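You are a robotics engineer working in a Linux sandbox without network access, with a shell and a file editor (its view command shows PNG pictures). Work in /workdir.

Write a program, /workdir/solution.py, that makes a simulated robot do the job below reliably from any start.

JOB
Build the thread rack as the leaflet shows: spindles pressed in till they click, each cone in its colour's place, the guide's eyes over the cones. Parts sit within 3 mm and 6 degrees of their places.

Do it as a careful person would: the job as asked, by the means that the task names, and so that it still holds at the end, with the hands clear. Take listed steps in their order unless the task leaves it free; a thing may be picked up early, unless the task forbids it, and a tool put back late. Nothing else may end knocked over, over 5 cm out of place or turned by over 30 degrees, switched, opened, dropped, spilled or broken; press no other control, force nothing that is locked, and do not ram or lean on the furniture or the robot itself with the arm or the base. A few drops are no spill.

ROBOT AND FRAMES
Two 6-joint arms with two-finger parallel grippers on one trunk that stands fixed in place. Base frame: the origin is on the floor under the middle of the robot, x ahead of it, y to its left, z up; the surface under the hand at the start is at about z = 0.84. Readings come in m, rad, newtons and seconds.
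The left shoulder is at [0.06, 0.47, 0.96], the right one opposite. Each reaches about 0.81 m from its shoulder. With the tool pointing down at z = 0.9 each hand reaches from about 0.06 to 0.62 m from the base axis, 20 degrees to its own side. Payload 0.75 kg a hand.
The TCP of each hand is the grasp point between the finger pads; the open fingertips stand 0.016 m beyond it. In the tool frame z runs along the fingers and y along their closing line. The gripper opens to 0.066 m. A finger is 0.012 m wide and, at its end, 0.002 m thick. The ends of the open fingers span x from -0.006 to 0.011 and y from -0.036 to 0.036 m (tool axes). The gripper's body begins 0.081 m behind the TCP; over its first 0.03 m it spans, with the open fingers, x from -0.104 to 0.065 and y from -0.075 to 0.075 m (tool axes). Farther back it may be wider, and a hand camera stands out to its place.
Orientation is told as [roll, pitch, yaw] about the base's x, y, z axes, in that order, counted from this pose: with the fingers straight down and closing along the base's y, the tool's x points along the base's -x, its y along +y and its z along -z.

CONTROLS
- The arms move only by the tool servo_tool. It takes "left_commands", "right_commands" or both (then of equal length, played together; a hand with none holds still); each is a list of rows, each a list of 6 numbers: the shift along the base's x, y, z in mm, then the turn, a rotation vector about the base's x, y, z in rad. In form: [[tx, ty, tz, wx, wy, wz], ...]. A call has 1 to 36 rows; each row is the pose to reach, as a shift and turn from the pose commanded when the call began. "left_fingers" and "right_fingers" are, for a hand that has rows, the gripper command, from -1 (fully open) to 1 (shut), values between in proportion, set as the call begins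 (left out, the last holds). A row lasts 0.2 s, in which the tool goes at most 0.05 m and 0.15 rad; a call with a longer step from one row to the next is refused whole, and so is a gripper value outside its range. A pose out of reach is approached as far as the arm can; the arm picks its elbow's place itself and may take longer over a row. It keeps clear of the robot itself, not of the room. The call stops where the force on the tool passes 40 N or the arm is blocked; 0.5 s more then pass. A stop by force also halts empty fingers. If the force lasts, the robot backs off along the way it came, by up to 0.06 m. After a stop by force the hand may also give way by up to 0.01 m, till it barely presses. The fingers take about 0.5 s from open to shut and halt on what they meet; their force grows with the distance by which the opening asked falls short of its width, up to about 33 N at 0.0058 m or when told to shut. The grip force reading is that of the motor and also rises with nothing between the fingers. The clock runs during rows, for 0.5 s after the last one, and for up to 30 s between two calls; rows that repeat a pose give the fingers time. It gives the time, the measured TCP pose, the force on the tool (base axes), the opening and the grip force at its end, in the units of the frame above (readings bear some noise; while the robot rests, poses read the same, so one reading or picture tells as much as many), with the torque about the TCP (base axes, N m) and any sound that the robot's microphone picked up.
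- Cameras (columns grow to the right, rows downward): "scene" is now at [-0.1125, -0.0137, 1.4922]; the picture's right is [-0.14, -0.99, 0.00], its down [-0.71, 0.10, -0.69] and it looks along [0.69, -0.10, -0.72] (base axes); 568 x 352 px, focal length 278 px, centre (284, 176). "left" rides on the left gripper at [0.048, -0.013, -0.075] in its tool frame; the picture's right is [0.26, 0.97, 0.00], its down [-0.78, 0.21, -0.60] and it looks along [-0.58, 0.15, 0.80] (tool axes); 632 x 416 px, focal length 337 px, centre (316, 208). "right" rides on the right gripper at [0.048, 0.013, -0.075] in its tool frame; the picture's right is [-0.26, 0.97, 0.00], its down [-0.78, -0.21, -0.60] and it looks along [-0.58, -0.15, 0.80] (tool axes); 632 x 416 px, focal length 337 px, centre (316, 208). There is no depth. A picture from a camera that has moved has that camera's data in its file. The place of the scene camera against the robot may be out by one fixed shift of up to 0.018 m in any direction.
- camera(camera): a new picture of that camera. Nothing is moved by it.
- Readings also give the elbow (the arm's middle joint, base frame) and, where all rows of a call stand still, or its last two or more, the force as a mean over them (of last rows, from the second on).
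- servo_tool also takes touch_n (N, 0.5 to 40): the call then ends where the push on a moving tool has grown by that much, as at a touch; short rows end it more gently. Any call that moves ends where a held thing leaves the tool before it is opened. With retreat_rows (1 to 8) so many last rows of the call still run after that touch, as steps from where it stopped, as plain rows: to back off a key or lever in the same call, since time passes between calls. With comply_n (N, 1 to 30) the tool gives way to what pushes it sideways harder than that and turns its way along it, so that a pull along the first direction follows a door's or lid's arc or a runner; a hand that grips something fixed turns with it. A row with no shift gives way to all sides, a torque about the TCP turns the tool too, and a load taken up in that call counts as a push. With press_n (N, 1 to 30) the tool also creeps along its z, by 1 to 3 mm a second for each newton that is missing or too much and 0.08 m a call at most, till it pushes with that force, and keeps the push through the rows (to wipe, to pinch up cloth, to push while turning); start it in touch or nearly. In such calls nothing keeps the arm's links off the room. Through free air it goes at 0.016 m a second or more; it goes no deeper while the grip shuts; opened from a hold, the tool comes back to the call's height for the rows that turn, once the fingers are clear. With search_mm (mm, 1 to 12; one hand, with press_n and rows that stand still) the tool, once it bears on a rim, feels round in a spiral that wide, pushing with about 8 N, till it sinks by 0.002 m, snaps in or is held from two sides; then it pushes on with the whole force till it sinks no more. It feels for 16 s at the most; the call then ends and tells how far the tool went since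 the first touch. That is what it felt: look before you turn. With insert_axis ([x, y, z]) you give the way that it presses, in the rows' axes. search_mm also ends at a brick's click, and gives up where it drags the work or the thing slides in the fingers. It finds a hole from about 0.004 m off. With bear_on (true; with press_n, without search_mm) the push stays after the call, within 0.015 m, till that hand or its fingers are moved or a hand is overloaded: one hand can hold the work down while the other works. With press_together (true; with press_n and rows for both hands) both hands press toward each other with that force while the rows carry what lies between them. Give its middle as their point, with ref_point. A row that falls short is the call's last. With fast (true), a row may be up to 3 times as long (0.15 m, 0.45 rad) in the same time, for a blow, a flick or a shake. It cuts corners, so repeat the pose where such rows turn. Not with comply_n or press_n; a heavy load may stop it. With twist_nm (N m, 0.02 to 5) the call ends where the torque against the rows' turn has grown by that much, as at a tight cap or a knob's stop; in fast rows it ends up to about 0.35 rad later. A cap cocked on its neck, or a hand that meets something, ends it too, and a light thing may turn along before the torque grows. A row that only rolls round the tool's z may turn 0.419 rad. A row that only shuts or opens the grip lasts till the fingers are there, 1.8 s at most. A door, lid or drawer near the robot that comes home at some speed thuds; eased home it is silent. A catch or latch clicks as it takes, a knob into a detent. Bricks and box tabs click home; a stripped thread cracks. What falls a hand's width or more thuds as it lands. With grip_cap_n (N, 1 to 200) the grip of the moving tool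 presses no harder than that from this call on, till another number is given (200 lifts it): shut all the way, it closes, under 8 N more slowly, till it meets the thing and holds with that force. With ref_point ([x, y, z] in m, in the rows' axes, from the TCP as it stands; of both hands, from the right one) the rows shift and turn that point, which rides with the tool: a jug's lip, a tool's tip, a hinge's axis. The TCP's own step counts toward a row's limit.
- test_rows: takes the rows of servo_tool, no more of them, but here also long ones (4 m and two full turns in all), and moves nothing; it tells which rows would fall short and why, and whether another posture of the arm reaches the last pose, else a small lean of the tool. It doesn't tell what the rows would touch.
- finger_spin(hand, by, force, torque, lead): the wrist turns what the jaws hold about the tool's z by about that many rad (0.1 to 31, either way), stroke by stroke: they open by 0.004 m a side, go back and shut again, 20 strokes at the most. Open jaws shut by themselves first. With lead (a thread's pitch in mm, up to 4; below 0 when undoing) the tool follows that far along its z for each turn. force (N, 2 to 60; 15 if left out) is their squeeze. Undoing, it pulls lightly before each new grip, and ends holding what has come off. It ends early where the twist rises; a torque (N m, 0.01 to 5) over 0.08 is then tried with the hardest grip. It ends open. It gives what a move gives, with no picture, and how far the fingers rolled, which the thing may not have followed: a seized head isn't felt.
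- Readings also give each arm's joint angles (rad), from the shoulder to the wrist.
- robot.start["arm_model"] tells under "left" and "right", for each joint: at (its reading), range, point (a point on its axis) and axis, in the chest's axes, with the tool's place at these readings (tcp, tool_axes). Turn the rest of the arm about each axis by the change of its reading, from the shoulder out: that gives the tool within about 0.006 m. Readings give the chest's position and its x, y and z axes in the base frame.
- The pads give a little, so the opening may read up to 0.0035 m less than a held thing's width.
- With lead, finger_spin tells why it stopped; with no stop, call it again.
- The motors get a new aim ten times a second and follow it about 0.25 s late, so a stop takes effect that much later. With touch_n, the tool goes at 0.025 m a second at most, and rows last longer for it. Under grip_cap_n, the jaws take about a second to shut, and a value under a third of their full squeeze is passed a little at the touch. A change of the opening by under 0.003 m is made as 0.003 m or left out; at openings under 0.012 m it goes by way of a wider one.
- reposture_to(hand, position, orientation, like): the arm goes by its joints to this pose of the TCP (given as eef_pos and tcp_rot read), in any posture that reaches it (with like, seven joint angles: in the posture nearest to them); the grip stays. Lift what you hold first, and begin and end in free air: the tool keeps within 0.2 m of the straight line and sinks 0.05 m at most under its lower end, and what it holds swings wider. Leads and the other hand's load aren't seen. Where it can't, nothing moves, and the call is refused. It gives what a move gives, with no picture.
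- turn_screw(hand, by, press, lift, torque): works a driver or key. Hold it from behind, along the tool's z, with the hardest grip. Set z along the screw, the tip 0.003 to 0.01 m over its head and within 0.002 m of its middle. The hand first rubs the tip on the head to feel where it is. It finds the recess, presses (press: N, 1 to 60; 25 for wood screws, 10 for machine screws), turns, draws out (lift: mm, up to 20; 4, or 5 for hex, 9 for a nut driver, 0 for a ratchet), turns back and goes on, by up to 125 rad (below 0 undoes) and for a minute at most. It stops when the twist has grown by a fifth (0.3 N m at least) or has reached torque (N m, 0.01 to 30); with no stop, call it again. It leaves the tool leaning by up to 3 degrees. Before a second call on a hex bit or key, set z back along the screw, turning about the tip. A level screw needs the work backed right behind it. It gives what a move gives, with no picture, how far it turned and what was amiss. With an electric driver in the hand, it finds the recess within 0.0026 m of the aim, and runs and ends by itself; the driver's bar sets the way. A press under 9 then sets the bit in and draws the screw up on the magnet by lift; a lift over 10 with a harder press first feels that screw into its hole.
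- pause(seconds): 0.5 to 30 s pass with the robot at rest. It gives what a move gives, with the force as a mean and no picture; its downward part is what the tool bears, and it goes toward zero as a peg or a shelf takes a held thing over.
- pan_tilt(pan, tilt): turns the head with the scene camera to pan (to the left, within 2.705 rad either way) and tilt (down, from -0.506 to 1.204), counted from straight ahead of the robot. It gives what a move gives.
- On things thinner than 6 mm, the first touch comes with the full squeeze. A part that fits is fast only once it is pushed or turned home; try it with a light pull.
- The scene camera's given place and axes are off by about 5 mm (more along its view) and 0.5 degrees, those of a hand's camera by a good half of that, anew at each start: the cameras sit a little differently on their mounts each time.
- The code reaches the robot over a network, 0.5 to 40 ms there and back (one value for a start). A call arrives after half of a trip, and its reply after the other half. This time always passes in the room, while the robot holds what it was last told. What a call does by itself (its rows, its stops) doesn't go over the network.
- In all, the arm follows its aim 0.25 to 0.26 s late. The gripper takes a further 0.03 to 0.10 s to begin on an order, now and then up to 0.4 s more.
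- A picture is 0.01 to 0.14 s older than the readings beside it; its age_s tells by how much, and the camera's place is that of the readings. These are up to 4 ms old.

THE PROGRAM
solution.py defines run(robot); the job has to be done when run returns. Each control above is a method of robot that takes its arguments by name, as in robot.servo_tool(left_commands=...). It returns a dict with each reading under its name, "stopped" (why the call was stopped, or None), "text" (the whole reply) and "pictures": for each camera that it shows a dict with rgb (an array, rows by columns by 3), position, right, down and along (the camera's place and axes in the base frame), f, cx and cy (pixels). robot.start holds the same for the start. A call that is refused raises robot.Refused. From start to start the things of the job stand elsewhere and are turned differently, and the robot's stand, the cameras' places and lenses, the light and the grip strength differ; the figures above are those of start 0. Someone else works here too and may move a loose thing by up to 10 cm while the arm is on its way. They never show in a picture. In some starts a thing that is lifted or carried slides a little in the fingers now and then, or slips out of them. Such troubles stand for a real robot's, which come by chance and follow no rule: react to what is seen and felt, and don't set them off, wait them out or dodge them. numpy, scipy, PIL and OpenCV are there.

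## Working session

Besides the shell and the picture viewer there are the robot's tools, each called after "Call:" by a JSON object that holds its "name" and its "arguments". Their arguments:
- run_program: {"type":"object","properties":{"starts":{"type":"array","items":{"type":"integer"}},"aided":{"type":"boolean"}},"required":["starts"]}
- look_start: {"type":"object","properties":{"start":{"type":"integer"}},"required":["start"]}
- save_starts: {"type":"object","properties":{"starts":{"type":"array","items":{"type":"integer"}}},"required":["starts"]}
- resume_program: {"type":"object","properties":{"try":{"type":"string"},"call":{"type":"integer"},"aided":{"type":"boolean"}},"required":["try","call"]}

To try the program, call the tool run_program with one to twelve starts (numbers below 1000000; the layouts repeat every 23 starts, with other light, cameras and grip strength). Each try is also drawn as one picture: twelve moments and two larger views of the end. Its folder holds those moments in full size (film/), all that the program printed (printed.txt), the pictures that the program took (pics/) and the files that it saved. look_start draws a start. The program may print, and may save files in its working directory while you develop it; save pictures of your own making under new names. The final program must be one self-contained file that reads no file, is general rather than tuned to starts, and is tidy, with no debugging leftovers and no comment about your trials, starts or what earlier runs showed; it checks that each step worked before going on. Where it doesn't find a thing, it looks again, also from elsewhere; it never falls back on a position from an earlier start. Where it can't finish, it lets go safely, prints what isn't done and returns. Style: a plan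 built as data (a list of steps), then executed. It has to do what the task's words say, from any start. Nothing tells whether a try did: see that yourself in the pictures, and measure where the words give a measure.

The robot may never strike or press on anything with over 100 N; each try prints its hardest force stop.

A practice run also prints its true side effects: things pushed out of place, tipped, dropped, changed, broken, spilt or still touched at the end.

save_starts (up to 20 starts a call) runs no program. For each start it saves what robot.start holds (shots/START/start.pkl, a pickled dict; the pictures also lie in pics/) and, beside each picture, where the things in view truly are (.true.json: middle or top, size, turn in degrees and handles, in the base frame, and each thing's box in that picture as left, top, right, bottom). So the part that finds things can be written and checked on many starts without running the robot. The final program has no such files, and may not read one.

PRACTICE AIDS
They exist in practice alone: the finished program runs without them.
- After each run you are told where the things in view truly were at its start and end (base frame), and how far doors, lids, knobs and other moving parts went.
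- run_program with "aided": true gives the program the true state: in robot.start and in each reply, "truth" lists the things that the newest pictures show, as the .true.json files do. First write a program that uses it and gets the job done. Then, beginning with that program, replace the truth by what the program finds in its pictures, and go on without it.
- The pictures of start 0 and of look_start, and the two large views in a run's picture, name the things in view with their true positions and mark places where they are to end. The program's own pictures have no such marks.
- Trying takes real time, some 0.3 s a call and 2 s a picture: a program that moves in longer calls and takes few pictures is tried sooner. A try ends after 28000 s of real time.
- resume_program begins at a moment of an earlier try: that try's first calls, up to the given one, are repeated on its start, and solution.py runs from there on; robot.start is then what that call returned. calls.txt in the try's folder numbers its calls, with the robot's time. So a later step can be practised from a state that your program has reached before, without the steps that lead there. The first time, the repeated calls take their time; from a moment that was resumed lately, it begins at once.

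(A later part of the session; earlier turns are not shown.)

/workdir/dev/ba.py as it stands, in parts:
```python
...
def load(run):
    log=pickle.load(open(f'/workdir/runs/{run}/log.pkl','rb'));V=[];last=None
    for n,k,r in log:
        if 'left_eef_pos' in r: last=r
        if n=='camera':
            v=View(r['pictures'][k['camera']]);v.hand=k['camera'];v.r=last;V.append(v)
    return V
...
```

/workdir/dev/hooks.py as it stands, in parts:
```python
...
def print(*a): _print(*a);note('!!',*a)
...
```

```bash
cd /workdir && ./ov.py 034_start64 | cut -c1-220; ./ov.py 034_start73 | cut -c1-300; grep -v "^      step" runs/034_start73/detail.txt | tail -40 | cut -c1-300
```

```text
## 034_start64
   20 surveyed +20/6
   71 spindle right +51/11 R55/54 rf1mm0.85 rf1mm0.67 rf1mm0.77 20s
  118 spindle middle +47/11 L45/72 17s
  162 spindle left +44/11 L40/36 rf1mm0.80 rf1mm0.69 17s
  218 pad right +56/11 L30/5
  271 pad middle +53/11 L30/5 rf1mm0.91
  322 pad left +51/11 L30/5 rf1mm0.84
  374 holder left +52/11 R30/21
  419 holder middle +45/11 R30/21
  463 holder right +44/11 R30/21
  516 red cone +53/11 R50/62 rf1mm0.94 rf1mm0.90
  564 yellow cone +48/11 R50/62
  609 blue cone +45/11 R50/62 rf1mm0.91
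  674 mast socket +65/15 L70/90 L69/90 hand_o
  728 guide socket +54/11 R50/13 [-0. -0.3 -0. ]
  end [!! The thread rack is built.] [!! calls 731 pics 165 t 1677.3 real 6892]
## 034_start73
   23 surveyed +23/6
  end L50/72 rf7mm0.89 rf6mm0.61 rf6mm0.82 [the left arm does not reach] [the left arm does not reach] rf9mm0.49 set_do [spindle (right), spindle (middle), spindle (left), pad (right), pad (m] [!! calls 126 pics 28 t 283.0 real 943]
#18 look right 3.3s boa95/66 bas94/61[-2 2 0] red89/157[-2 2 0] yel92/89[-2 2 0] blu89/241[-2 2 0] hol96/126[-2 2 0] hol94/129[-2 2 0] hol95/123[-2 2 0] gui73/139[-2 2 0] fin93/74 fin94/75 
#20 look right 3.1s boa96/74 bas97/34[-4 0 0] yel91/251[-4 0 0] blu88/212[-4 0 0] hol99/40[-4 0 0] hol92/69[-4 0 0] fin90/74 fin95/75 
#23 look right 38.9s boa82/57 bas92/370[-3 0 0] red73/67[-2 0 0] blu71/50[-3 0 0] hol85/125[-3 0 0] hol98/43[-2 0 0] hol96/113[-3 0 0] spi56/44[-3 1 0] spi86/88[-3 0 0] gui73/280[-3 1 0] fin92/74 fin98/75 
== call 23 t=71 surveyed
#24 look head 16.8s boa96/116 bas97/51[-3 0 0] yel93/17[-3 0 0] pad98/31[-3 0 0] pad92/54[-2 1 0] pad91/58[-3 1 0] hol98/15[-3 0 0] spi73/35[-3 1 0] spi85/33[-3 1 0] spi82/32[-2 1 0] gui90/134[-3 0 0] mas92/106[-2 1 0] 
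  > plan_legs #24 4.2s spindle L45/54(3.4)
  > plan_legs #24 4.6s spindle L45/54(3.4)
  > plan_legs #24 7.2s spindle L50/72(5.5)
#27 look left 55.2s boa94/19 bas82/126[-3 1 0] pad82/110[-3 1 0] spi64/106[-3 1 0] spi74/89[-3 1 0] spi86/23[-3 1 0] gui55/97[-3 1 0] fin91/78 fin66/78 
#29 look left 4.0s bas86/63[-3 1 0] pad77/115[-3 1 0] spi66/103[-3 1 0] spi73/70[-3 1 0] gui61/53[-3 1 0] fin93/78 fin64/78 
  > grasp #36 122.1s True spindle w 8.4 F 33
#40 look left 5.3s boa99/14 bas81/92[-3 1 0] pad82/105[-3 1 0] pad92/48[-3 1 0] spi58/78[-3 1 0] spi63/107[-3 1 0] spi83/26[-3 1 0] gui62/25[-3 1 0] fin81/54 fin8/37 
  > plan_legs #40 0.0s spindle L45/54(2.1)
  > watch #43 14.8s right
#44 look left 5.7s boa95/26 bas91/163[-3 1 0] red88/71[-3 1 0] yel31/16[-3 1 0] blu85/87[-3 1 0] hol99/45[-3 1 0] hol97/155[-3 1 0] spi56/77[-3 1 1] fin92/54 fin12/36 
#45 look right 14.7s boa73/42 bas93/239[-3 1 0] red89/125[-3 1 0] blu92/86[-3 1 0] hol96/150[-3 1 0] hol93/102[-3 1 0] hol96/45[-3 1 0] spi84/37[-4 2 2] spi77/27[-3 1 0] spi66/12[-3 1 0] gui77/190[-3 1 0] fin93/74 fin89/75 
#50 look right 7.3s boa74/41 bas89/222[-3 1 0] red89/122[-3 1 0] blu88/82[-3 1 0] hol96/153[-3 1 0] hol95/98[-2 1 0] hol97/45[-3 1 0] spi69/33[-3 1 2] spi73/27[-3 1 0] spi77/31[-3 1 0] gui83/188[-3 1 0] fin94/74 fin90/75 
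#66 look left 5.7s boa91/22 bas90/177[-3 1 0] red86/62[-3 1 0] blu84/84[-3 1 0] hol99/37[-3 1 0] hol96/156[-3 1 0] spi61/78[-3 1 2] fin93/53 fin13/37 
#67 look right 14.4s boa77/41 bas93/263[-3 1 0] red90/127[-3 1 0] blu89/72[-3 1 0] hol97/151[-3 1 0] hol94/95[-3 1 0] hol95/48[-3 1 0] spi76/41[-3 1 2] spi74/28[-3 1 0] gui78/182[-3 1 0] fin95/74 fin90/75 
#71 look right 3.6s boa79/40 bas91/244[-3 1 0] red89/128[-2 1 0] blu89/72[-2 1 0] hol96/153[-3 1 0] hol94/102[-2 1 0] hol94/50[-3 1 0] spi80/32[-3 1 1] spi71/28[-3 1 0] spi77/30[-3 1 0] gui79/183[-3 1 0] fin96/74 fin89/75 
  > refit_held 7mm/2deg [-2 1 -6] 07mm0.89
#80 look left 3.1s boa98/16 bas83/142[-3 1 0] red91/54[-3 1 0] blu87/78[-3 1 0] hol99/27[-3 1 0] hol96/156[-3 1 0] spi34/77[-3 0 -5] fin91/54 fin12/36 
  > refit_held 6mm/3deg [-3 1 1] 06mm0.61
#81 look right 23.4s boa86/40 bas89/185[-3 1 0] red92/125[-2 1 0] blu91/72[-2 1 0] hol97/152[-3 1 0] hol92/101[-2 1 0] hol95/53[-3 1 0] spi76/21[-3 1 0] spi86/27[-3 1 0] spi71/45[-3 1 0] gui77/182[-3 1 0] fin95/74 fin85/75 
#86 look left 2.6s boa92/23 bas91/179[-3 1 0] red89/57[-3 1 0] yel71/42[-3 1 0] blu85/91[-3 1 0] hol99/30[-3 1 0] hol97/155[-3 1 0] spi55/80[-3 1 0] fin90/53 fin11/36 
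#87 look right 12.2s boa89/39 bas92/290[-3 1 0] red90/125[-2 1 0] blu92/71[-3 1 0] hol97/154[-3 1 0] hol93/103[-3 1 0] hol96/53[-3 1 0] spi71/48[-3 1 1] spi82/27[-3 1 0] gui80/187[-3 1 0] fin96/74 fin92/75 
#91 look right 3.2s boa91/39 bas91/267[-3 1 0] red90/126[-2 1 0] blu93/71[-3 1 0] hol97/152[-3 1 0] hol92/103[-3 1 0] hol95/56[-3 1 0] spi85/41[-3 1 1] spi86/28[-3 1 0] spi72/31[-3 1 0] gui79/187[-3 1 0] fin95/74 fin91/75 
#102 look left 4.3s bas84/138[-3 1 0] red93/34[-3 1 0] blu86/70[-3 1 0] hol94/156[-3 1 0] spi59/81[-3 1 1] fin89/53 fin10/36 
#103 look right 23.2s boa88/40 bas90/188[-3 1 0] red90/126[-2 1 0] blu93/71[-3 1 0] hol97/153[-3 1 0] hol93/99[-3 1 0] hol96/54[-3 1 0] spi93/23[-3 1 1] spi77/29[-3 1 0] spi74/54[-3 1 0] gui79/185[-3 1 0] fin96/74 fin90/75 
#109 look left 3.0s boa92/26 bas92/169[-3 1 0] red92/68[-3 1 0] yel78/47[-3 1 0] blu80/93[-3 1 0] hol99/37[-3 1 0] hol97/156[-3 1 0] spi53/79[-3 1 1] fin92/52 fin12/36 
#110 look right 11.6s boa92/39 bas91/283[-3 1 0] red93/125[-2 1 0] blu92/71[-3 1 0] hol97/154[-3 1 0] hol94/101[-3 1 0] hol94/53[-3 1 0] spi63/49[-3 0 -4] spi75/29[-3 1 0] gui81/187[-3 1 0] fin96/74 fin91/75 
  > refit_held 6mm/3deg [-2 1 1] 06mm0.82
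!! spindle, right: the left arm does not reach
!! Giving up: the left arm does not reach
#116 look left 3.5s boa90/27 bas86/12[-3 1 0] red94/39[-3 1 0] yel97/22[-3 1 0] blu84/20[-3 1 0] hol89/51[-3 1 0] hol94/108[-3 1 0] spi28/83[-3 5 -1] gui32/17[-3 1 0] fin97/51 fin10/36 
  > refit_held 9mm/4deg [-2 0 -5] 09mm0.49
#124 look left 17.5s boa91/39 bas65/56[-3 1 0] red85/51[-3 1 0] yel96/144[-3 1 0] blu91/37[-3 1 0] hol75/83[-3 1 0] hol94/25[-3 1 0] hol85/116[-3 1 0] spi66/123[-2 2 0] gui59/47[-3 1 0] fin86/78 fin68/78 fin93/29 fin72/13 
  > set_down #124 95.0s 
!! Not done: spindle (right), spindle (middle), spindle (left), pad (right), pad (middle), pad (left), holder (left), holder (middle), holder (right), red cone (left), yellow cone (middle), blue cone (right), mast (socket), guide (socket)
!! calls 126 pics 28 t 283.0 real 943
```

View /workdir/runs/034_start64/film.png

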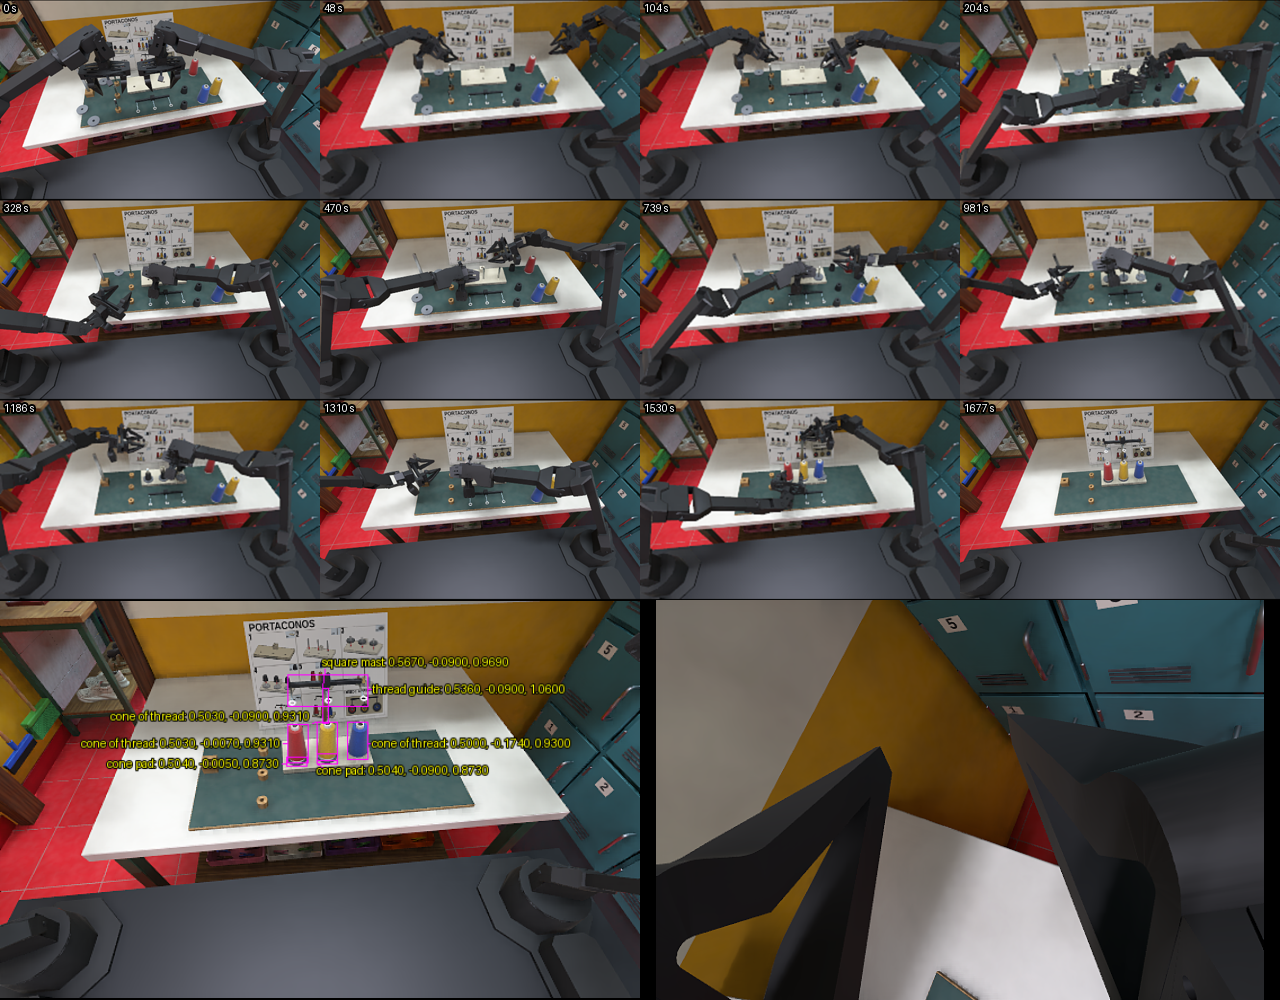

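```bash
cd /workdir && ls -la runs/034_start64/*.pkl; awk '/== call 162/,/== call 218/' runs/034_start64/detail.txt | cut -c1-260; cat > /tmp/q2.py <<'E'
import pickle,sys
L=pickle.load(open('/workdir/runs/034_start64/log.pkl','rb'))
prev=None
for n,(name,k,r) in enumerate(L):
    t=[(x['centre'],x['tilt']) for x in r.get('truth') or [] if x['name']=='cone pad' and x['centre'][1]<-.15]
    if t and t!=prev: print(n,name,t);prev=t
E
python3 /tmp/q2.py | tail -50
```

```text
-rw-r--r-- 1 agent agent 57042088 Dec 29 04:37 runs/034_start64/log.pkl
-rw-r--r-- 1 agent agent 29469733 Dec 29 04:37 runs/034_start64/looks.pkl
-rw-r--r-- 1 agent agent  5356039 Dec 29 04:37 runs/034_start64/states.pkl
== call 162 t=454 spindle left [-0.   0.   0.1]
#163 look head 70.9s boa94/109 bas86/135[2 3 0] red85/97[4 3 0] yel87/105[3 2 0] blu85/110[3 2 0] pad92/41[1 3 1] pad86/64[1 2 0] hol94/48[3 2 0] hol96/42[3 2 0] hol84/24[3 3 0] spi87/30[3 2 0] spi83/30[2 3 0] gui90/145[2 2 0] mas85/52[1 3 0] LOST: guide
  > plan_legs #163 20.8s pad L25/5(0.8)+R20/5(1.4)
  > plan_legs #163 0.4s pad R45/5(3.5)
  > plan_legs #163 9.8s pad L30/5(2.0)+R20/5(1.4)
#169 look right 36.6s boa99/15 pad83/141[1 2 1] fin92/76 fin97/75 LOST: guide
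#171 look right 47.6s boa99/15 pad75/136[1 2 1] fin89/76 fin98/75 LOST: guide
      step r z 873.2 miss [-1.1  0.5  0.6] F [ -3.1 -14.9   0.9] w 65.8
      step r z 869.6 miss [-0.2  0.  -1.2] F [ -4.6 -14.7   0.4] w 65.8
      step r z 866.1 miss [ 1.7 -0.4 -0.7] F [ -4.6 -14.3   0.8] w 65.8
      step r z 862.5 miss [ 4.2 -1.6 -0.9] F [ -6.1 -14.4   2.1] w 65.8
      step r z 862.5 miss [ 1.3 -2.2 -2.1] F [ 3.  10.8 -0.7] w 65.8
      step r z 862.5 miss [-0.5  1.  -0.6] F [-1.7 -6.3  0.1] w 65.8
  > grasp #178 205.5s True pad w 53.0 F 23
      step r z 867.5 miss [ 0.4 -1.6 -6.8] F [ 1.5  6.9 -3.7] w 53.0
      step r z 872.5 miss [-0.3 -2.4 -5.9] F [ 3.2 10.7 -3. ] w 53.0
#182 look right 10.4s boa97/20 pad64/20[1 2 1] pad70/116[1 2 0] fin80/71 fin98/66 LOST: guide
  > plan_legs #182 0.1s pad R45/5(1.0)
  > watch #187 11.8s left
#188 look right 5.6s boa98/25 bas91/221[2 2 0] pad78/115[3 3 0] hol96/56[3 2 0] spi86/75[2 2 0] gui77/244[2 2 0] fin94/70 fin95/66 
#189 look left 13.9s bas92/222[2 3 0] red99/15[4 2 0] pad90/69[2 3 -1] hol94/124[3 2 0] hol90/98[3 3 0] spi84/88[2 2 0] spi82/35[2 3 0] gui86/205[2 2 0] fin96/74 fin93/72 fin86/37 fin15/36 
      step r z 972.2 miss [ 0.5 -0.6  0.4] F [ 1.7 -0.3  2.7] w 53.0
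      step r z 968.0 miss [ 0.3 -0.3 -0.1] F [1.1 0.5 2.9] w 53.0
      step r z 963.8 miss [ 0.8 -1.7 -0.1] F [1.  1.1 2.9] w 53.0
#193 look left 8.1s bas93/220[2 3 0] pad88/68[2 2 0] hol96/123[3 2 0] hol90/56[3 3 0] spi80/54[2 2 0] spi86/35[2 3 0] gui86/207[2 2 0] fin95/74 fin92/72 fin90/43 fin13/34 
      step r z 961.9 miss [ 0.1 -0.   1.4] F [2.4 0.3 2.6] w 53.0
      step r z 960.1 miss [0.1 0.  0.1] F [1.6 0.7 2.4] w 53.0
      step r z 958.4 miss [-0.1  0.1 -0.8] F [1.  0.4 3.3] w 53.0
      step r z 956.0 miss [-0.3 -0.  -0.8] F [1.3 1.2 2.2] w 53.0
      step r z 953.7 miss [-0.7 -0.1  0. ] F [1.4 1.1 2.3] w 53.0
      step r z 951.3 miss [0.2 0.4 0.5] F [1.  0.9 1.8] w 53.0
      step r z 949.0 miss [ 0.3  0.3 -0. ] F [0.9 1.1 2.7] w 53.0
      step r z 946.6 miss [-0.2  0.4  1. ] F [-0.7 -0.3  2.4] w 53.0
      step r z 944.2 miss [0.1 0.  0.1] F [-0.8 -0.6  1.8] w 53.0
      step r z 941.9 miss [ 0.9  0.1 -0.1] F [0.6 0.  2.8] w 53.0
#204 look right 6.2s boa96/13 bas86/137[2 3 0] pad77/105[3 2 -1] hol98/24[3 2 0] spi55/45[2 2 0] spi93/35[2 3 0] gui71/273[2 2 0] fin95/69 fin98/66 
#205 look left 13.5s bas92/203[2 3 0] pad88/67[3 2 0] hol96/125[3 2 0] hol78/15[3 3 0] spi69/59[2 2 0] spi86/32[2 3 0] gui87/207[2 2 0] fin95/74 fin91/72 fin84/46 fin14/33 
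  > enter #205 168.0s rel [-0.7 -0.  60.9] tilt [-0.1  0.4  0. ] sd [0.2 0.2 0.2]
      step r z 935.2 miss [-0.5 -0.2 -0.9] F [ 1.6 -0.5  3. ] w 53.0
      step r z 928.6 miss [-0.4 -0.1 -0.5] F [1.7 0.5 2. ] w 53.0
      step r z 921.9 miss [-0.4 -0.  -0.2] F [1.5 0.4 3.4] w 53.0
      step r z 915.3 miss [-0.   0.3 -0.3] F [2.  0.1 2.9] w 53.0
      step r z 908.7 miss [-0.   0.2 -0.1] F [1.4 0.3 2. ] w 53.0
      step r z 902.0 miss [-0.6  0.1 -0.2] F [1.2 0.3 1.8] w 53.0
      step r z 895.4 miss [ 0.1 -0.2  0.8] F [1.9 0.8 1.8] w 53.0
      step r z 888.7 miss [ 0.5 -0.1  0.1] F [1.1 0.4 2.8] w 53.0
      step r z 882.1 miss [ 0.2 -0.2  0.3] F [1.  0.4 2.3] w 53.0
#217 look left 7.5s bas91/209[2 3 0] pad92/81[3 3 0] hol92/116[3 2 0] hol92/60[3 3 0] spi89/85[2 2 0] spi78/29[2 3 0] gui90/206[2 2 0] fin91/74 fin93/72 fin84/62 fin24/34 
#218 look right 8.9s bas92/121[2 3 0] pad85/118[3 3 0] hol90/103[3 2 0] spi79/68[2 2 0] gui67/236[2 2 0] fin93/76 fin95/75 
  > leave_in_seat #218 25.7s 
== call 218 t=620 pad right [-0.3  0.4 -0.2]
210 servo_tool [([0.503, -0.175, 0.901], 0)]
211 servo_tool [([0.503, -0.175, 0.895], 0)]
212 servo_tool [([0.502, -0.175, 0.887], 1)]
213 servo_tool [([0.502, -0.175, 0.881], 1)]
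214 servo_tool [([0.502, -0.175, 0.875], 1)]
215 servo_tool [([0.502, -0.175, 0.873], 0)]
319 servo_tool [([0.495, -0.182, 0.875], 0)]
320 servo_tool [([0.496, -0.183, 0.875], 0)]
322 camera [([0.494, -0.184, 0.875], 0)]
323 camera [([0.496, -0.186, 0.875], 3)]
402 servo_tool [([0.496, -0.187, 0.875], 3)]
453 servo_tool [([0.495, -0.187, 0.875], 3)]
605 servo_tool [([0.495, -0.187, 0.875], 2)]
608 camera [([0.495, -0.188, 0.875], 2)]
610 camera [([0.495, -0.188, 0.874], 2)]
613 servo_tool [([0.495, -0.188, 0.874], 1)]
629 servo_tool [([0.495, -0.188, 0.874], 0)]
630 servo_tool [([0.495, -0.189, 0.874], 0)]
633 servo_tool [([0.496, -0.189, 0.873], 0)]
635 servo_tool [([0.496, -0.19, 0.873], 0)]
637 servo_tool [([0.497, -0.19, 0.873], 0)]
642 servo_tool [([0.498, -0.191, 0.873], 0)]
644 servo_tool [([0.499, -0.191, 0.873], 0)]
648 servo_tool [([0.5, -0.192, 0.873], 0)]
652 servo_tool [([0.501, -0.192, 0.873], 0)]
656 servo_tool [([0.502, -0.192, 0.873], 0)]
663 servo_tool [([0.503, -0.192, 0.873], 0)]
666 servo_tool [([0.503, -0.193, 0.873], 0)]
669 servo_tool [([0.504, -0.193, 0.873], 0)]
672 servo_tool [([0.505, -0.193, 0.873], 0)]
676 servo_tool [([0.506, -0.193, 0.873], 0)]
678 servo_tool [([0.507, -0.193, 0.873], 0)]
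679 servo_tool [([0.508, -0.193, 0.873], 0)]
680 servo_tool [([0.509, -0.193, 0.873], 0)]
683 servo_tool [([0.51, -0.192, 0.873], 0)]
687 servo_tool [([0.511, -0.192, 0.873], 0)]
695 servo_tool [([0.513, -0.192, 0.873], 0)]
696 servo_tool [([0.514, -0.191, 0.873], 0)]
698 servo_tool [([0.515, -0.191, 0.873], 0)]
701 servo_tool [([0.516, -0.19, 0.873], 0)]
705 servo_tool [([0.517, -0.189, 0.873], 0)]
708 servo_tool [([0.518, -0.189, 0.873], 0)]
715 servo_tool [([0.518, -0.188, 0.873], 0)]
717 camera [([0.519, -0.188, 0.873], 0)]
718 servo_tool [([0.52, -0.187, 0.873], 0)]
724 servo_tool [([0.52, -0.186, 0.873], 0)]
725 servo_tool [([0.521, -0.186, 0.873], 0)]
728 camera [([0.521, -0.185, 0.873], 0)]
729 servo_tool [([0.522, -0.184, 0.873], 0)]
730 servo_tool [([0.523, -0.183, 0.873], 0)]
```

```bash
cd /workdir && awk '/== call 271/,/== call 322/' runs/034_start64/detail.txt | tail -22 | cut -c1-260; cat > /tmp/q2.py <<'E'
import pickle,sys,numpy as np
np.set_printoptions(precision=3,suppress=True,linewidth=200)
L=pickle.load(open('/workdir/runs/034_start64/log.pkl','rb'))
for n in range(314,326):
    name,k,r=L[n]
    print(n,name,{a:(len(b) if 'commands' in a else b) for a,b in k.items()},r.get('t'),r.get('heard'),'L',r.get('left_eef_pos'),'R',r.get('right_eef_pos'),r.get('left_gripper_width'),r.get('left_force'))
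    print('     ',[(x['name'][-6:],x['centre'],x['tilt'],x['yaw']) for x in r.get('truth') or [] if x['name'] in('cone pad','spindle','thread rack base')])
E
python3 /tmp/q2.py; ls runs/034_start64/o03[0-3]*
```

```text
      step l z 951.9 miss [ 0.7  0.6 -1.8] F [-0.2  1.8 -0.3] w 53.3
      step l z 949.5 miss [ 0.2  1.2 -2.5] F [ 4.  -5.2  2.5] w 53.3
      step l z 947.1 miss [0.8 0.6 2. ] F [ 3.  -5.9  0.3] w 53.3
      step l z 944.8 miss [0.9 0.5 0.1] F [ 2.6 -3.1  2.2] w 53.3
      step l z 942.4 miss [0.8 0.4 1.3] F [ 1.7 -4.7  1.4] w 53.3
#308 look left 19.8s bas87/152[2 2 0] pad81/83[3 3 0] pad64/51[3 3 0] pad60/87[2 2 0] spi68/94[2 2 0] spi65/64[2 2 0] gui53/80[2 2 0] fin93/66 fin86/67 
  > refit_held 1mm/2deg [2 2 0] 01mm0.84
#309 look right 53.9s boa98/30 bas96/221[2 2 0] pad91/119[3 3 0] pad98/30[3 3 0] pad82/71[2 2 0] spi70/89[2 2 0] spi85/94[2 2 0] spi61/62[2 2 0] gui77/247[2 2 0] fin14/28 fin87/47 fin95/76 fin97/75 
  > enter #309 228.5s rel [-0.1  0.5 57.6] tilt [0.6 0.2 0. ] sd [0.2 0.2 0.3]
      step l z 936.4 miss [ 0.3  0.8 -3.2] F [ 2.3 -3.9  2.4] w 53.3
      step l z 930.0 miss [0.2 0.5 0.7] F [ 1.8 -3.4  2.4] w 53.3
      step l z 923.5 miss [0.4 0.3 1.9] F [ 1.6 -3.5  1.9] w 53.3
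      step l z 917.1 miss [-0.   0.1  0. ] F [ 1.1 -2.1  3.1] w 53.3
      step l z 910.7 miss [ 0.   0.2 -0.2] F [ 0.4 -1.2  3.1] w 53.3
      step l z 904.2 miss [0.2 0.  0.4] F [ 0.  -1.9  3. ] w 53.3
      step l z 897.8 miss [-0.2  0.1 -1.1] F [ 0.  -2.4  3.1] w 53.3
      step l z 891.4 miss [-0.  -0.5  0.7] F [ 0.3 -1.3  2.4] w 53.3
      step l z 884.9 miss [-0.2 -0.2  0.5] F [ 0.3 -0.9  3.4] w 53.3
#321 look right 9.0s boa97/36 bas96/202[2 2 0] pad93/118[3 3 0] pad22/30[9 11 -2] pad89/101[2 2 1] spi75/91[2 2 0] spi83/92[2 2 0] spi87/83[2 2 0] gui74/242[2 2 0] mas93/84[1 3 0] fin55/29 fin92/64 fin94/76 fin94/75 
#322 look left 54.4s bas97/88[2 2 0] pad81/119[2 3 0] pad25/22[11 12 -2] pad88/102[2 3 0] spi86/53[2 2 0] spi56/103[2 2 0] gui44/98[2 2 0] fin95/74 fin81/72 
  > leave_in_seat #322 84.7s 
== call 322 t=855 pad left [ 0.5  0.4 -0.2]
314 servo_tool {'left_commands': 1} 848.8 None L [0.4969, -0.0004, 0.9114] R [0.4773, -0.1543, 1.0336] 0.0533 [0.4, -1.2, 3.1]
      [('ne pad', [0.502, -0.175, 0.873], 0, -66.0), ('ne pad', [0.503, -0.09, 0.873], 0, 33.0), ('ne pad', [0.503, -0.005, 0.901], 2, 9.0), ('pindle', [0.503, -0.175, 0.899], 0, -28.0), ('pindle', [0.503, -0.09, 0.899], 0, -151.0), ('pindle', [0.503, -0.005, 0.899], 0, -112.0), ('k base', [0.525, -0.09, 0.873], 0, -90.0)]
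315 servo_tool {'left_commands': 1} 849.6 None L [0.4967, -0.0003, 0.9044] R [0.4773, -0.1542, 1.0336] 0.0533 [0.0, -1.9, 3.0]
      [('ne pad', [0.502, -0.175, 0.873], 0, -66.0), ('ne pad', [0.503, -0.09, 0.873], 0, 33.0), ('ne pad', [0.503, -0.005, 0.894], 2, 9.0), ('pindle', [0.503, -0.175, 0.899], 0, -28.0), ('pindle', [0.503, -0.09, 0.899], 0, -151.0), ('pindle', [0.503, -0.005, 0.899], 0, -112.0), ('k base', [0.525, -0.09, 0.873], 0, -90.0)]
316 servo_tool {'left_commands': 1} 850.3 None L [0.497, -0.0004, 0.8994] R [0.4773, -0.1542, 1.0336] 0.0533 [0.0, -2.4, 3.1]
      [('ne pad', [0.502, -0.175, 0.873], 0, -66.0), ('ne pad', [0.503, -0.09, 0.873], 0, 33.0), ('ne pad', [0.503, -0.005, 0.89], 2, 8.0), ('pindle', [0.503, -0.175, 0.899], 0, -28.0), ('pindle', [0.503, -0.09, 0.899], 0, -151.0), ('pindle', [0.503, -0.005, 0.899], 0, -112.0), ('k base', [0.525, -0.09, 0.873], 0, -90.0)]
317 servo_tool {'left_commands': 1} 851.1 None L [0.4968, 0.0001, 0.8912] R [0.4773, -0.1542, 1.0336] 0.0533 [0.3, -1.3, 2.4]
      [('ne pad', [0.502, -0.175, 0.873], 0, -66.0), ('ne pad', [0.503, -0.09, 0.873], 0, 33.0), ('ne pad', [0.503, -0.004, 0.881], 2, 8.0), ('pindle', [0.503, -0.175, 0.899], 0, -28.0), ('pindle', [0.503, -0.09, 0.899], 0, -151.0), ('pindle', [0.503, -0.005, 0.899], 0, -112.0), ('k base', [0.525, -0.09, 0.873], 0, -90.0)]
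318 servo_tool {'left_commands': 1} 851.8 None L [0.4969, -0.0002, 0.885] R [0.4773, -0.1542, 1.0336] 0.0533 [0.3, -0.9, 3.4]
      [('ne pad', [0.502, -0.175, 0.873], 0, -66.0), ('ne pad', [0.503, -0.09, 0.873], 0, 33.0), ('ne pad', [0.503, -0.005, 0.875], 2, 9.0), ('pindle', [0.503, -0.175, 0.899], 0, -28.0), ('pindle', [0.503, -0.09, 0.899], 0, -151.0), ('pindle', [0.503, -0.005, 0.899], 0, -112.0), ('k base', [0.525, -0.09, 0.873], 0, -90.0)]
319 servo_tool {'left_commands': 4, 'left_fingers': -1.0} 853.4 None L [0.4975, -0.0001, 0.8839] R [0.4773, -0.1542, 1.0336] 0.0658 [1.3, -2.1, 3.9]
      [('ne pad', [0.495, -0.182, 0.875], 0, -78.0), ('ne pad', [0.503, -0.09, 0.873], 0, 32.0), ('ne pad', [0.503, -0.005, 0.873], 0, 9.0), ('pindle', [0.503, -0.175, 0.899], 0, -28.0), ('pindle', [0.503, -0.09, 0.899], 0, -151.0), ('pindle', [0.503, -0.005, 0.899], 0, -113.0), ('k base', [0.525, -0.09, 0.873], 0, -90.0)]
320 servo_tool {'left_commands': 7} 855.3 None L [0.4692, 0.0102, 0.9354] R [0.4773, -0.1542, 1.0335] 0.066 [7.2, -9.1, 0.4]
      [('ne pad', [0.496, -0.183, 0.875], 0, -75.0), ('ne pad', [0.503, -0.09, 0.873], 0, 33.0), ('ne pad', [0.503, -0.005, 0.873], 0, 9.0), ('pindle', [0.503, -0.175, 0.899], 0, -26.0), ('pindle', [0.503, -0.09, 0.899], 0, -151.0), ('pindle', [0.503, -0.005, 0.899], 0, -112.0), ('k base', [0.525, -0.09, 0.873], 0, -90.0)]
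321 camera {'camera': 'right'} None None L None R None None None
      [('ne pad', [0.496, -0.183, 0.875], 0, -75.0), ('ne pad', [0.503, -0.09, 0.873], 0, 33.0), ('ne pad', [0.503, -0.005, 0.873], 0, 9.0), ('pindle', [0.503, -0.175, 0.899], 0, -25.0), ('pindle', [0.503, -0.09, 0.899], 0, -151.0), ('pindle', [0.503, -0.005, 0.899], 0, -112.0), ('k base', [0.525, -0.09, 0.873], 0, -90.0)]
322 camera {'camera': 'left'} None None L None R None None None
      [('ne pad', [0.494, -0.184, 0.875], 0, -73.0), ('ne pad', [0.504, -0.09, 0.873], 0, 33.0), ('ne pad', [0.503, -0.005, 0.873], 0, 9.0), ('pindle', [0.503, -0.175, 0.899], 0, -23.0), ('pindle', [0.503, -0.09, 0.899], 0, -151.0), ('pindle', [0.503, -0.005, 0.899], 0, -112.0), ('k base', [0.525, -0.09, 0.873], 0, -90.0)]
323 camera {'camera': 'scene'} None None L None R None None None
      [('ne pad', [0.496, -0.186, 0.875], 3, -64.0), ('ne pad', [0.504, -0.09, 0.873], 0, 33.0), ('ne pad', [0.504, -0.005, 0.873], 0, 9.0), ('pindle', [0.504, -0.176, 0.899], 0, -14.0), ('pindle', [0.503, -0.091, 0.899], 0, -151.0), ('pindle', [0.503, -0.006, 0.899], 0, -112.0), ('k base', [0.525, -0.09, 0.873], 0, -90.0)]
324 servo_tool {'left_commands': 29} 881.6 None L [0.3732, 0.6277, 1.2752] R [0.4773, -0.1539, 1.0332] 0.066 [5.0, 1.5, 4.3]
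      [('ne pad', [0.496, -0.186, 0.875], 3, -64.0), ('ne pad', [0.504, -0.09, 0.873], 0, 33.0), ('ne pad', [0.504, -0.005, 0.873], 0, 9.0), ('pindle', [0.504, -0.176, 0.899], 0, -14.0), ('pindle', [0.503, -0.091, 0.899], 0, -151.0), ('pindle', [0.503, -0.006, 0.899], 0, -112.0), ('k base', [0.525, -0.09, 0.873], 0, -90.0)]
325 servo_tool {'right_commands': 23, 'right_fingers': -0.696969696969697} 886.8 None L [0.3727, 0.628, 1.274] R [0.3132, -0.1131, 0.9698] 0.066 [2.6, 1.6, 3.8]
      [('ne pad', [0.496, -0.186, 0.875], 3, -64.0), ('ne pad', [0.504, -0.09, 0.873], 0, 33.0), ('ne pad', [0.504, -0.005, 0.873], 0, 9.0), ('pindle', [0.504, -0.176, 0.899], 0, -14.0), ('pindle', [0.503, -0.091, 0.899], 0, -151.0), ('pindle', [0.503, -0.006, 0.899], 0, -112.0), ('k base', [0.525, -0.09, 0.873], 0, -90.0)]
runs/034_start64/o0308.jpg
runs/034_start64/o0309.jpg
runs/034_start64/o0321.jpg
runs/034_start64/o0322.jpg
runs/034_start64/o0323.jpg
runs/034_start64/o0328.jpg
runs/034_start64/o0330.jpg
runs/034_start64/o0339.jpg
```

```bash
cd /workdir && awk '/#45 look/,/#116 look/' runs/034_start73/detail.txt | sed -E 's/ (boa|red|yel|blu|hol|gui|fin|pad)[0-9]+\/[0-9]+(\[[^]]*\])?//g' | cut -c1-200; cat > /tmp/q2.py <<'E'
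import pickle,sys,numpy as np
L=pickle.load(open('/workdir/runs/034_start73/log.pkl','rb'))
for n in range(44,117):
    name,k,r=L[n]
    print(n,name[:6],[(x['centre'],x['tilt'],x['foot_top_z']) for x in r.get('truth') or [] if x['name']=='spindle' and x['centre'][1]<0.1],np.round(r.get('left_joint angles') or [],2))
E
python3 /tmp/q2.py
```

```text
#45 look right 14.7s bas93/239[-3 1 0] spi84/37[-4 2 2] spi77/27[-3 1 0] spi66/12[-3 1 0] 
      step l z 941.5 miss [0.1 0.6 5.1] F [ 6.  -6.   0.7] w 8.4
      step l z 937.7 miss [ 0.5 -0.2 -2.5] F [-0.6  0.4 -4.2] w 8.4
      step l z 933.9 miss [0.4 0.5 5.2] F [-2.8  2.9  0.9] w 8.4
      step l z 930.0 miss [-0.1  1.  -0.3] F [ 5.  -6.5  0.2] w 8.4
#50 look right 7.3s bas89/222[-3 1 0] spi69/33[-3 1 2] spi73/27[-3 1 0] spi77/31[-3 1 0] 
      step l z 928.2 miss [-1.7 -0.6 -6.1] F [ 10.5 -13.4  -0.7] w 8.4
      step l z 926.4 miss [-1.5 -0.7 -4.4] F [ 6.1 -8.9 -1. ] w 8.4
      step l z 924.7 miss [-1.  -1.1  1.1] F [ 7.8 -9.4 -0.8] w 8.4
      step l z 924.7 miss [0.9 0.3 3.4] F [-1.   1.5 -2.8] w 8.4
      step l z 924.7 miss [ 0.4  0.5 -4.2] F [-5.8  7.4 -2.6] w 8.4
      step l z 924.7 miss [ 1.3 -0.3  9.1] F [ 7.9 -9.2  0.1] w 8.4
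      step l z 922.0 miss [ 1.9 -1.1  6.1] F [-0.8  1.3 -1.9] w 8.4
      step l z 919.3 miss [ 0.   0.2 -6.3] F [-9.7 11.2 -1.1] w 8.4
      step l z 916.6 miss [-1.8  2.1 -6.8] F [ 4.1 -5.3  4.8] w 8.4
      step l z 913.9 miss [-2.7  2.8 -9.3] F [ 6.9 -7.2  7.8] w 8.4
      step l z 919.6 miss [-0.3  0.6 -1.8] F [ 10.4 -12.5  -2.7] w 8.4
      step l z 925.2 miss [ 1.3 -0.3  5. ] F [-9.3 10.3 -1.1] w 8.4
      step l z 930.9 miss [ 0.4 -0.6  3.1] F [-10.3  11.6  -0.9] w 8.4
      step l z 936.5 miss [ 1.2 -1.7  6.2] F [-8.   9.9 -1.9] w 8.4
      step l z 942.2 miss [ 0.5 -1.4 -1.6] F [-8.9 11.1 -1.2] w 8.4
#66 look left 5.7s bas90/177[-3 1 0] spi61/78[-3 1 2] 
#67 look right 14.4s bas93/263[-3 1 0] spi76/41[-3 1 2] spi74/28[-3 1 0] 
      step l z 938.1 miss [ 0.3  0.4 -5.9] F [  9.  -11.1  -1.6] w 8.4
      step l z 934.0 miss [ 0.2  0.7 -1.5] F [ 11.9 -14.6  -1.3] w 8.4
      step l z 929.8 miss [0.1 0.9 0.8] F [ 13.  -14.8  -1.5] w 8.4
#71 look right 3.6s bas91/244[-3 1 0] spi80/32[-3 1 1] spi71/28[-3 1 0] spi77/30[-3 1 0] 
  > refit_held 7mm/2deg [-2 1 -6] 07mm0.89
      step l z 931.4 miss [-1.1 -1.  -1.1] F [ 11.4 -14.   -1.7] w 8.4
      step l z 931.4 miss [-0.4 -0.8 -1. ] F [-10.3  10.6  -1.7] w 8.4
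      step l z 931.4 miss [-1.4 -0.6 -0.8] F [-10.2  11.3  -1.5] w 8.4
      step l z 931.4 miss [ 0.6 -1.2 12.7] F [ 10.6 -12.5  -1.2] w 8.4
      step l z 928.7 miss [ 1.1 -1.5  6.6] F [ 0.3 -0.7 -3.6] w 8.4
      step l z 926.0 miss [ 0.1 -0.5  0.3] F [-9.4  9.3 -1.9] w 8.4
      step l z 923.3 miss [-1.3  0.  -3.9] F [0.5 0.2 1.7] w 8.4
      step l z 920.6 miss [-2.1  1.6 -2.2] F [ 7.3 -8.1  5.6] w 8.4
#80 look left 3.1s bas83/142[-3 1 0] spi34/77[-3 0 -5] 
  > refit_held 6mm/3deg [-3 1 1] 06mm0.61
#81 look right 23.4s bas89/185[-3 1 0] spi76/21[-3 1 0] spi86/27[-3 1 0] spi71/45[-3 1 0] 
      step l z 926.2 miss [ 0.9  0.8 -1.7] F [-9.4 11.2 -0.9] w 8.4
      step l z 931.7 miss [ 1.2  0.5 -0.5] F [-10.5  11.4  -1.4] w 8.4
      step l z 937.3 miss [ 0.1 -0.1 -0.8] F [-9.8 10.9 -1.6] w 8.4
      step l z 942.8 miss [1.8 0.  0.6] F [-9.5 10.3 -1.7] w 8.4
#86 look left 2.6s bas91/179[-3 1 0] spi55/80[-3 1 0] 
#87 look right 12.2s bas92/290[-3 1 0] spi71/48[-3 1 1] spi82/27[-3 1 0] 
      step l z 938.8 miss [0.2 1.1 1.6] F [-2.4  1.3  1.3] w 8.4
      step l z 934.6 miss [-0.4 -1.2  9.1] F [ 3.6 -5.   1.7] w 8.4
      step l z 930.4 miss [-0.3 -1.5  3.1] F [-9.7 10.9 -1. ] w 8.4
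#91 look right 3.2s bas91/267[-3 1 0] spi85/41[-3 1 1] spi86/28[-3 1 0] spi72/31[-3 1 0] 
      step l z 928.6 miss [-1.2 -0.6 -5.6] F [ 0.1 -0.6 -3.4] w 8.4
      step l z 926.8 miss [-1.2 -0.1 -5.4] F [ 12.3 -13.   -1.6] w 8.4
      step l z 925.0 miss [-0.7 -0.2 -2.9] F [ 10.6 -11.9  -0.6] w 8.4
      step l z 925.0 miss [ 0.1 -0.2  8.5] F [ 11.1 -12.   -0.8] w 8.4
      step l z 925.0 miss [ -0.2   1.5 -13. ] F [-5.3  5.7 -1.4] w 8.4
      step l z 925.0 miss [ 1.1 -1.  10.7] F [ 4.1 -4.3  2.1] w 8.4
      step l z 922.3 miss [ 0.7 -0.1 -1. ] F [ 9.  -9.8 -1.1] w 8.4
      step l z 919.6 miss [-0.3  0.4  2.5] F [-2.2  1.9  1.3] w 8.4
      step l z 917.0 miss [-0.7  0.3 -2.3] F [ 11.1 -12.3  -2.9] w 8.4
      step l z 914.3 miss [-1.   0.3 -3.9] F [ 4.9 -5.3 -2.9] w 8.4
#102 look left 4.3s bas84/138[-3 1 0] spi59/81[-3 1 1] 
#103 look right 23.2s bas90/188[-3 1 0] spi93/23[-3 1 1] spi77/29[-3 1 0] spi74/54[-3 1 0] 
      step l z 919.9 miss [ 0.9 -1.4  1.2] F [ 12.6 -15.3  -2. ] w 8.4
      step l z 925.4 miss [ 1.8  0.7 -3.3] F [ 3.6 -2.9 -3.3] w 8.4
      step l z 931.0 miss [ 1.4  0.6 -3.4] F [ 5.2 -5.7 -3.3] w 8.4
      step l z 936.6 miss [ 0.1 -0.5  0.8] F [ 1.1 -1.3 -4.1] w 8.4
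      step l z 942.2 miss [-0.1 -0.1 -0.2] F [ 0.  -0.7 -4.3] w 8.4
#109 look left 3.0s bas92/169[-3 1 0] spi53/79[-3 1 1] 
#110 look right 11.6s bas91/283[-3 1 0] spi63/49[-3 0 -4] spi75/29[-3 1 0] 
  > refit_held 6mm/3deg [-2 1 1] 06mm0.82
      step l z 938.5 miss [0.5 0.9 6. ] F [-6.2  6.1 -0.9] w 8.4
!! spindle, right: the left arm does not reach
!! Giving up: the left arm does not reach
#116 look left 3.5s bas86/12[-3 1 0] spi28/83[-3 5 -1] 
44 camera [([0.554, -0.077, 0.934], 1, [0.889, 0.979])] []
45 camera [([0.555, -0.077, 0.934], 1, [0.889, 0.98])] []
46 servo_ [([0.554, -0.075, 0.926], 1, [0.881, 0.971])] [ 0.87  1.02  0.    0.5  -0.15  0.82 -2.88]
47 servo_ [([0.553, -0.075, 0.93], 1, [0.885, 0.976])] [ 0.87  1.02  0.    0.5  -0.14  0.83 -2.88]
48 servo_ [([0.553, -0.076, 0.919], 1, [0.874, 0.964])] [ 0.87  1.03  0.    0.51 -0.14  0.81 -2.88]
49 servo_ [([0.553, -0.076, 0.921], 1, [0.876, 0.966])] [ 0.87  1.03  0.    0.5  -0.14  0.81 -2.88]
50 camera [([0.553, -0.076, 0.92], 1, [0.875, 0.965])] []
51 servo_ [([0.555, -0.075, 0.925], 1, [0.879, 0.97])] [ 0.87  1.02  0.    0.52 -0.16  0.8  -2.87]
52 servo_ [([0.555, -0.074, 0.921], 1, [0.876, 0.966])] [ 0.87  1.02  0.    0.53 -0.16  0.79 -2.87]
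53 servo_ [([0.554, -0.074, 0.914], 1, [0.868, 0.959])] [ 0.87  1.02  0.    0.56 -0.16  0.78 -2.86]
54 servo_ [([0.552, -0.076, 0.911], 1, [0.866, 0.956])] [ 0.87  1.02  0.    0.56 -0.14  0.77 -2.88]
55 servo_ [([0.553, -0.076, 0.919], 0, [0.874, 0.964])] [ 0.86  1.02  0.    0.54 -0.14  0.78 -2.88]
56 servo_ [([0.552, -0.075, 0.906], 1, [0.861, 0.951])] [ 0.86  1.02  0.    0.57 -0.14  0.76 -2.88]
57 servo_ [([0.551, -0.074, 0.906], 2, [0.861, 0.951])] [ 0.86  1.02  0.    0.57 -0.14  0.77 -2.88]
58 servo_ [([0.553, -0.076, 0.916], 1, [0.871, 0.961])] [ 0.86  1.02  0.    0.55 -0.14  0.78 -2.88]
59 servo_ [([0.555, -0.077, 0.914], 1, [0.869, 0.959])] [ 0.86  1.02  0.    0.55 -0.14  0.75 -2.88]
60 servo_ [([0.556, -0.078, 0.914], 2, [0.869, 0.959])] [ 0.87  1.02  0.    0.57 -0.16  0.73 -2.87]
61 servo_ [([0.554, -0.076, 0.912], 2, [0.867, 0.957])] [ 0.87  1.01  0.    0.59 -0.15  0.74 -2.87]
62 servo_ [([0.552, -0.075, 0.911], 1, [0.866, 0.956])] [ 0.87  1.01  0.    0.58 -0.15  0.75 -2.87]
63 servo_ [([0.553, -0.075, 0.918], 1, [0.873, 0.964])] [ 0.87  1.01  0.    0.55 -0.14  0.78 -2.88]
64 servo_ [([0.552, -0.073, 0.921], 1, [0.876, 0.966])] [ 0.87  1.01  0.    0.54 -0.14  0.8  -2.88]
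65 servo_ [([0.553, -0.074, 0.934], 1, [0.889, 0.979])] [ 0.87  1.02  0.    0.49 -0.14  0.84 -2.88]
66 camera [([0.553, -0.074, 0.934], 1, [0.889, 0.979])] []
67 camera [([0.553, -0.074, 0.934], 1, [0.889, 0.979])] []
68 servo_ [([0.553, -0.075, 0.934], 1, [0.889, 0.98])] [ 0.87  1.02  0.    0.49 -0.13  0.83 -2.89]
69 servo_ [([0.553, -0.076, 0.926], 1, [0.881, 0.971])] [ 0.87  1.02  0.    0.51 -0.14  0.81 -2.88]
70 servo_ [([0.553, -0.076, 0.92], 1, [0.875, 0.965])] [ 0.87  1.02  0.    0.54 -0.14  0.79 -2.87]
71 camera [([0.553, -0.076, 0.92], 1, [0.874, 0.965])] []
72 servo_ [([0.553, -0.073, 0.923], 2, [0.878, 0.969])] [ 0.86  0.95  0.    0.67 -0.14  0.68 -2.87]
73 servo_ [([0.552, -0.074, 0.923], 2, [0.878, 0.968])] [ 0.86  0.95  0.    0.67 -0.13  0.68 -2.87]
74 servo_ [([0.553, -0.074, 0.923], 2, [0.878, 0.968])] [ 0.86  0.96  0.    0.65 -0.13  0.7  -2.86]
75 servo_ [([0.551, -0.073, 0.91], 3, [0.864, 0.955])] [ 0.86  0.96  0.    0.68 -0.13  0.67 -2.87]
76 servo_ [([0.551, -0.073, 0.913], 4, [0.867, 0.958])] [ 0.86  0.96  0.    0.68 -0.12  0.69 -2.87]
77 servo_ [([0.552, -0.074, 0.917], 4, [0.871, 0.962])] [ 0.86  0.96  0.    0.66 -0.12  0.7  -2.87]
78 servo_ [([0.553, -0.074, 0.918], 5, [0.873, 0.964])] [ 0.86  0.97  0.    0.66 -0.13  0.69 -2.87]
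79 servo_ [([0.554, -0.076, 0.914], 3, [0.869, 0.959])] [ 0.86  0.97  0.    0.68 -0.13  0.65 -2.87]
80 camera [([0.554, -0.076, 0.914], 3, [0.869, 0.959])] []
81 camera [([0.554, -0.076, 0.914], 3, [0.869, 0.959])] []
82 servo_ [([0.551, -0.076, 0.919], 2, [0.874, 0.964])] [ 0.86  0.97  0.    0.63 -0.11  0.71 -2.88]
83 servo_ [([0.551, -0.075, 0.923], 2, [0.878, 0.968])] [ 0.86  0.99  0.    0.59 -0.1   0.75 -2.88]
84 servo_ [([0.552, -0.075, 0.929], 1, [0.884, 0.974])] [ 0.86  1.02  0.    0.51 -0.1   0.82 -2.89]
85 servo_ [([0.551, -0.075, 0.933], 0, [0.888, 0.978])] [ 0.86  1.03  0.    0.46 -0.09  0.86 -2.9 ]
86 camera [([0.551, -0.075, 0.933], 0, [0.888, 0.978])] []
87 camera [([0.551, -0.075, 0.933], 1, [0.888, 0.978])] []
88 servo_ [([0.552, -0.076, 0.928], 1, [0.883, 0.973])] [ 0.86  1.05  0.    0.44 -0.09  0.86 -2.9 ]
89 servo_ [([0.553, -0.074, 0.916], 1, [0.871, 0.961])] [ 0.86  1.06  0.    0.45 -0.1   0.86 -2.9 ]
90 servo_ [([0.553, -0.074, 0.918], 1, [0.873, 0.963])] [ 0.86  1.06  0.    0.44 -0.1   0.87 -2.9 ]
91 camera [([0.553, -0.074, 0.918], 1, [0.873, 0.963])] []
92 servo_ [([0.554, -0.075, 0.924], 0, [0.879, 0.969])] [ 0.86  1.06  0.    0.43 -0.1   0.87 -2.9 ]
93 servo_ [([0.554, -0.076, 0.923], 0, [0.878, 0.968])] [ 0.86  1.06  0.    0.44 -0.1   0.86 -2.89]
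94 servo_ [([0.554, -0.076, 0.918], 0, [0.873, 0.963])] [ 0.86  1.05  0.    0.48 -0.1   0.83 -2.89]
95 servo_ [([0.553, -0.076, 0.907], 1, [0.862, 0.952])] [ 0.86  1.05  0.    0.51 -0.1   0.8  -2.89]
96 servo_ [([0.553, -0.077, 0.929], 1, [0.884, 0.974])] [ 0.86  1.04  0.    0.46 -0.09  0.84 -2.9 ]
97 servo_ [([0.552, -0.075, 0.905], 1, [0.86, 0.95])] [ 0.86  1.05  0.    0.51 -0.09  0.81 -2.9 ]
98 servo_ [([0.552, -0.076, 0.914], 1, [0.869, 0.959])] [ 0.86  1.04  0.    0.51 -0.09  0.81 -2.9 ]
99 servo_ [([0.553, -0.076, 0.908], 1, [0.863, 0.953])] [ 0.86  1.06  0.    0.49 -0.09  0.82 -2.9 ]
100 servo_ [([0.553, -0.076, 0.91], 1, [0.865, 0.955])] [ 0.86  1.05  0.    0.49 -0.09  0.81 -2.9 ]
101 servo_ [([0.554, -0.076, 0.909], 1, [0.864, 0.954])] [ 0.85  1.04  0.    0.52 -0.09  0.79 -2.9 ]
102 camera [([0.554, -0.076, 0.909], 1, [0.864, 0.954])] []
103 camera [([0.554, -0.076, 0.909], 1, [0.864, 0.955])] []
104 servo_ [([0.552, -0.074, 0.91], 1, [0.865, 0.955])] [ 0.86  1.02  0.    0.55 -0.1   0.78 -2.89]
105 servo_ [([0.551, -0.076, 0.92], 2, [0.874, 0.965])] [ 0.86  1.01  0.    0.54 -0.09  0.79 -2.89]
106 servo_ [([0.552, -0.076, 0.925], 2, [0.88, 0.971])] [ 0.86  1.01  0.    0.54 -0.09  0.79 -2.89]
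107 servo_ [([0.553, -0.075, 0.927], 2, [0.881, 0.972])] [ 0.86  1.    0.    0.54 -0.1   0.79 -2.88]
108 servo_ [([0.553, -0.075, 0.933], 3, [0.888, 0.979])] [ 0.86  1.    0.    0.52 -0.1   0.8  -2.88]
109 camera [([0.553, -0.075, 0.933], 3, [0.888, 0.979])] []
110 camera [([0.553, -0.075, 0.936], 3, [0.891, 0.982])] []
111 servo_ [([0.552, -0.076, 0.924], 2, [0.879, 0.969])] [ 0.86  1.04  0.    0.48 -0.09  0.84 -2.88]
112 servo_ [([0.553, -0.076, 0.923], 2, [0.877, 0.968])] [ 0.86  1.04  0.    0.48 -0.09  0.83 -2.88]
113 servo_ [([0.553, -0.076, 0.922], 2, [0.877, 0.968])] [ 0.86  1.04  0.    0.48 -0.09  0.83 -2.88]
114 servo_ [([0.414, -0.103, 0.981], 71, [0.961, 1.001])] [ 0.92  0.6   0.    1.18  0.6   0.53 -2.  ]
115 servo_ [([0.379, -0.103, 0.879], 93, [0.87, 0.887])] [ 0.96  0.68  0.    1.4   1.03  0.35 -1.44]
116 camera [([0.379, -0.103, 0.879], 93, [0.87, 0.887])] []
```

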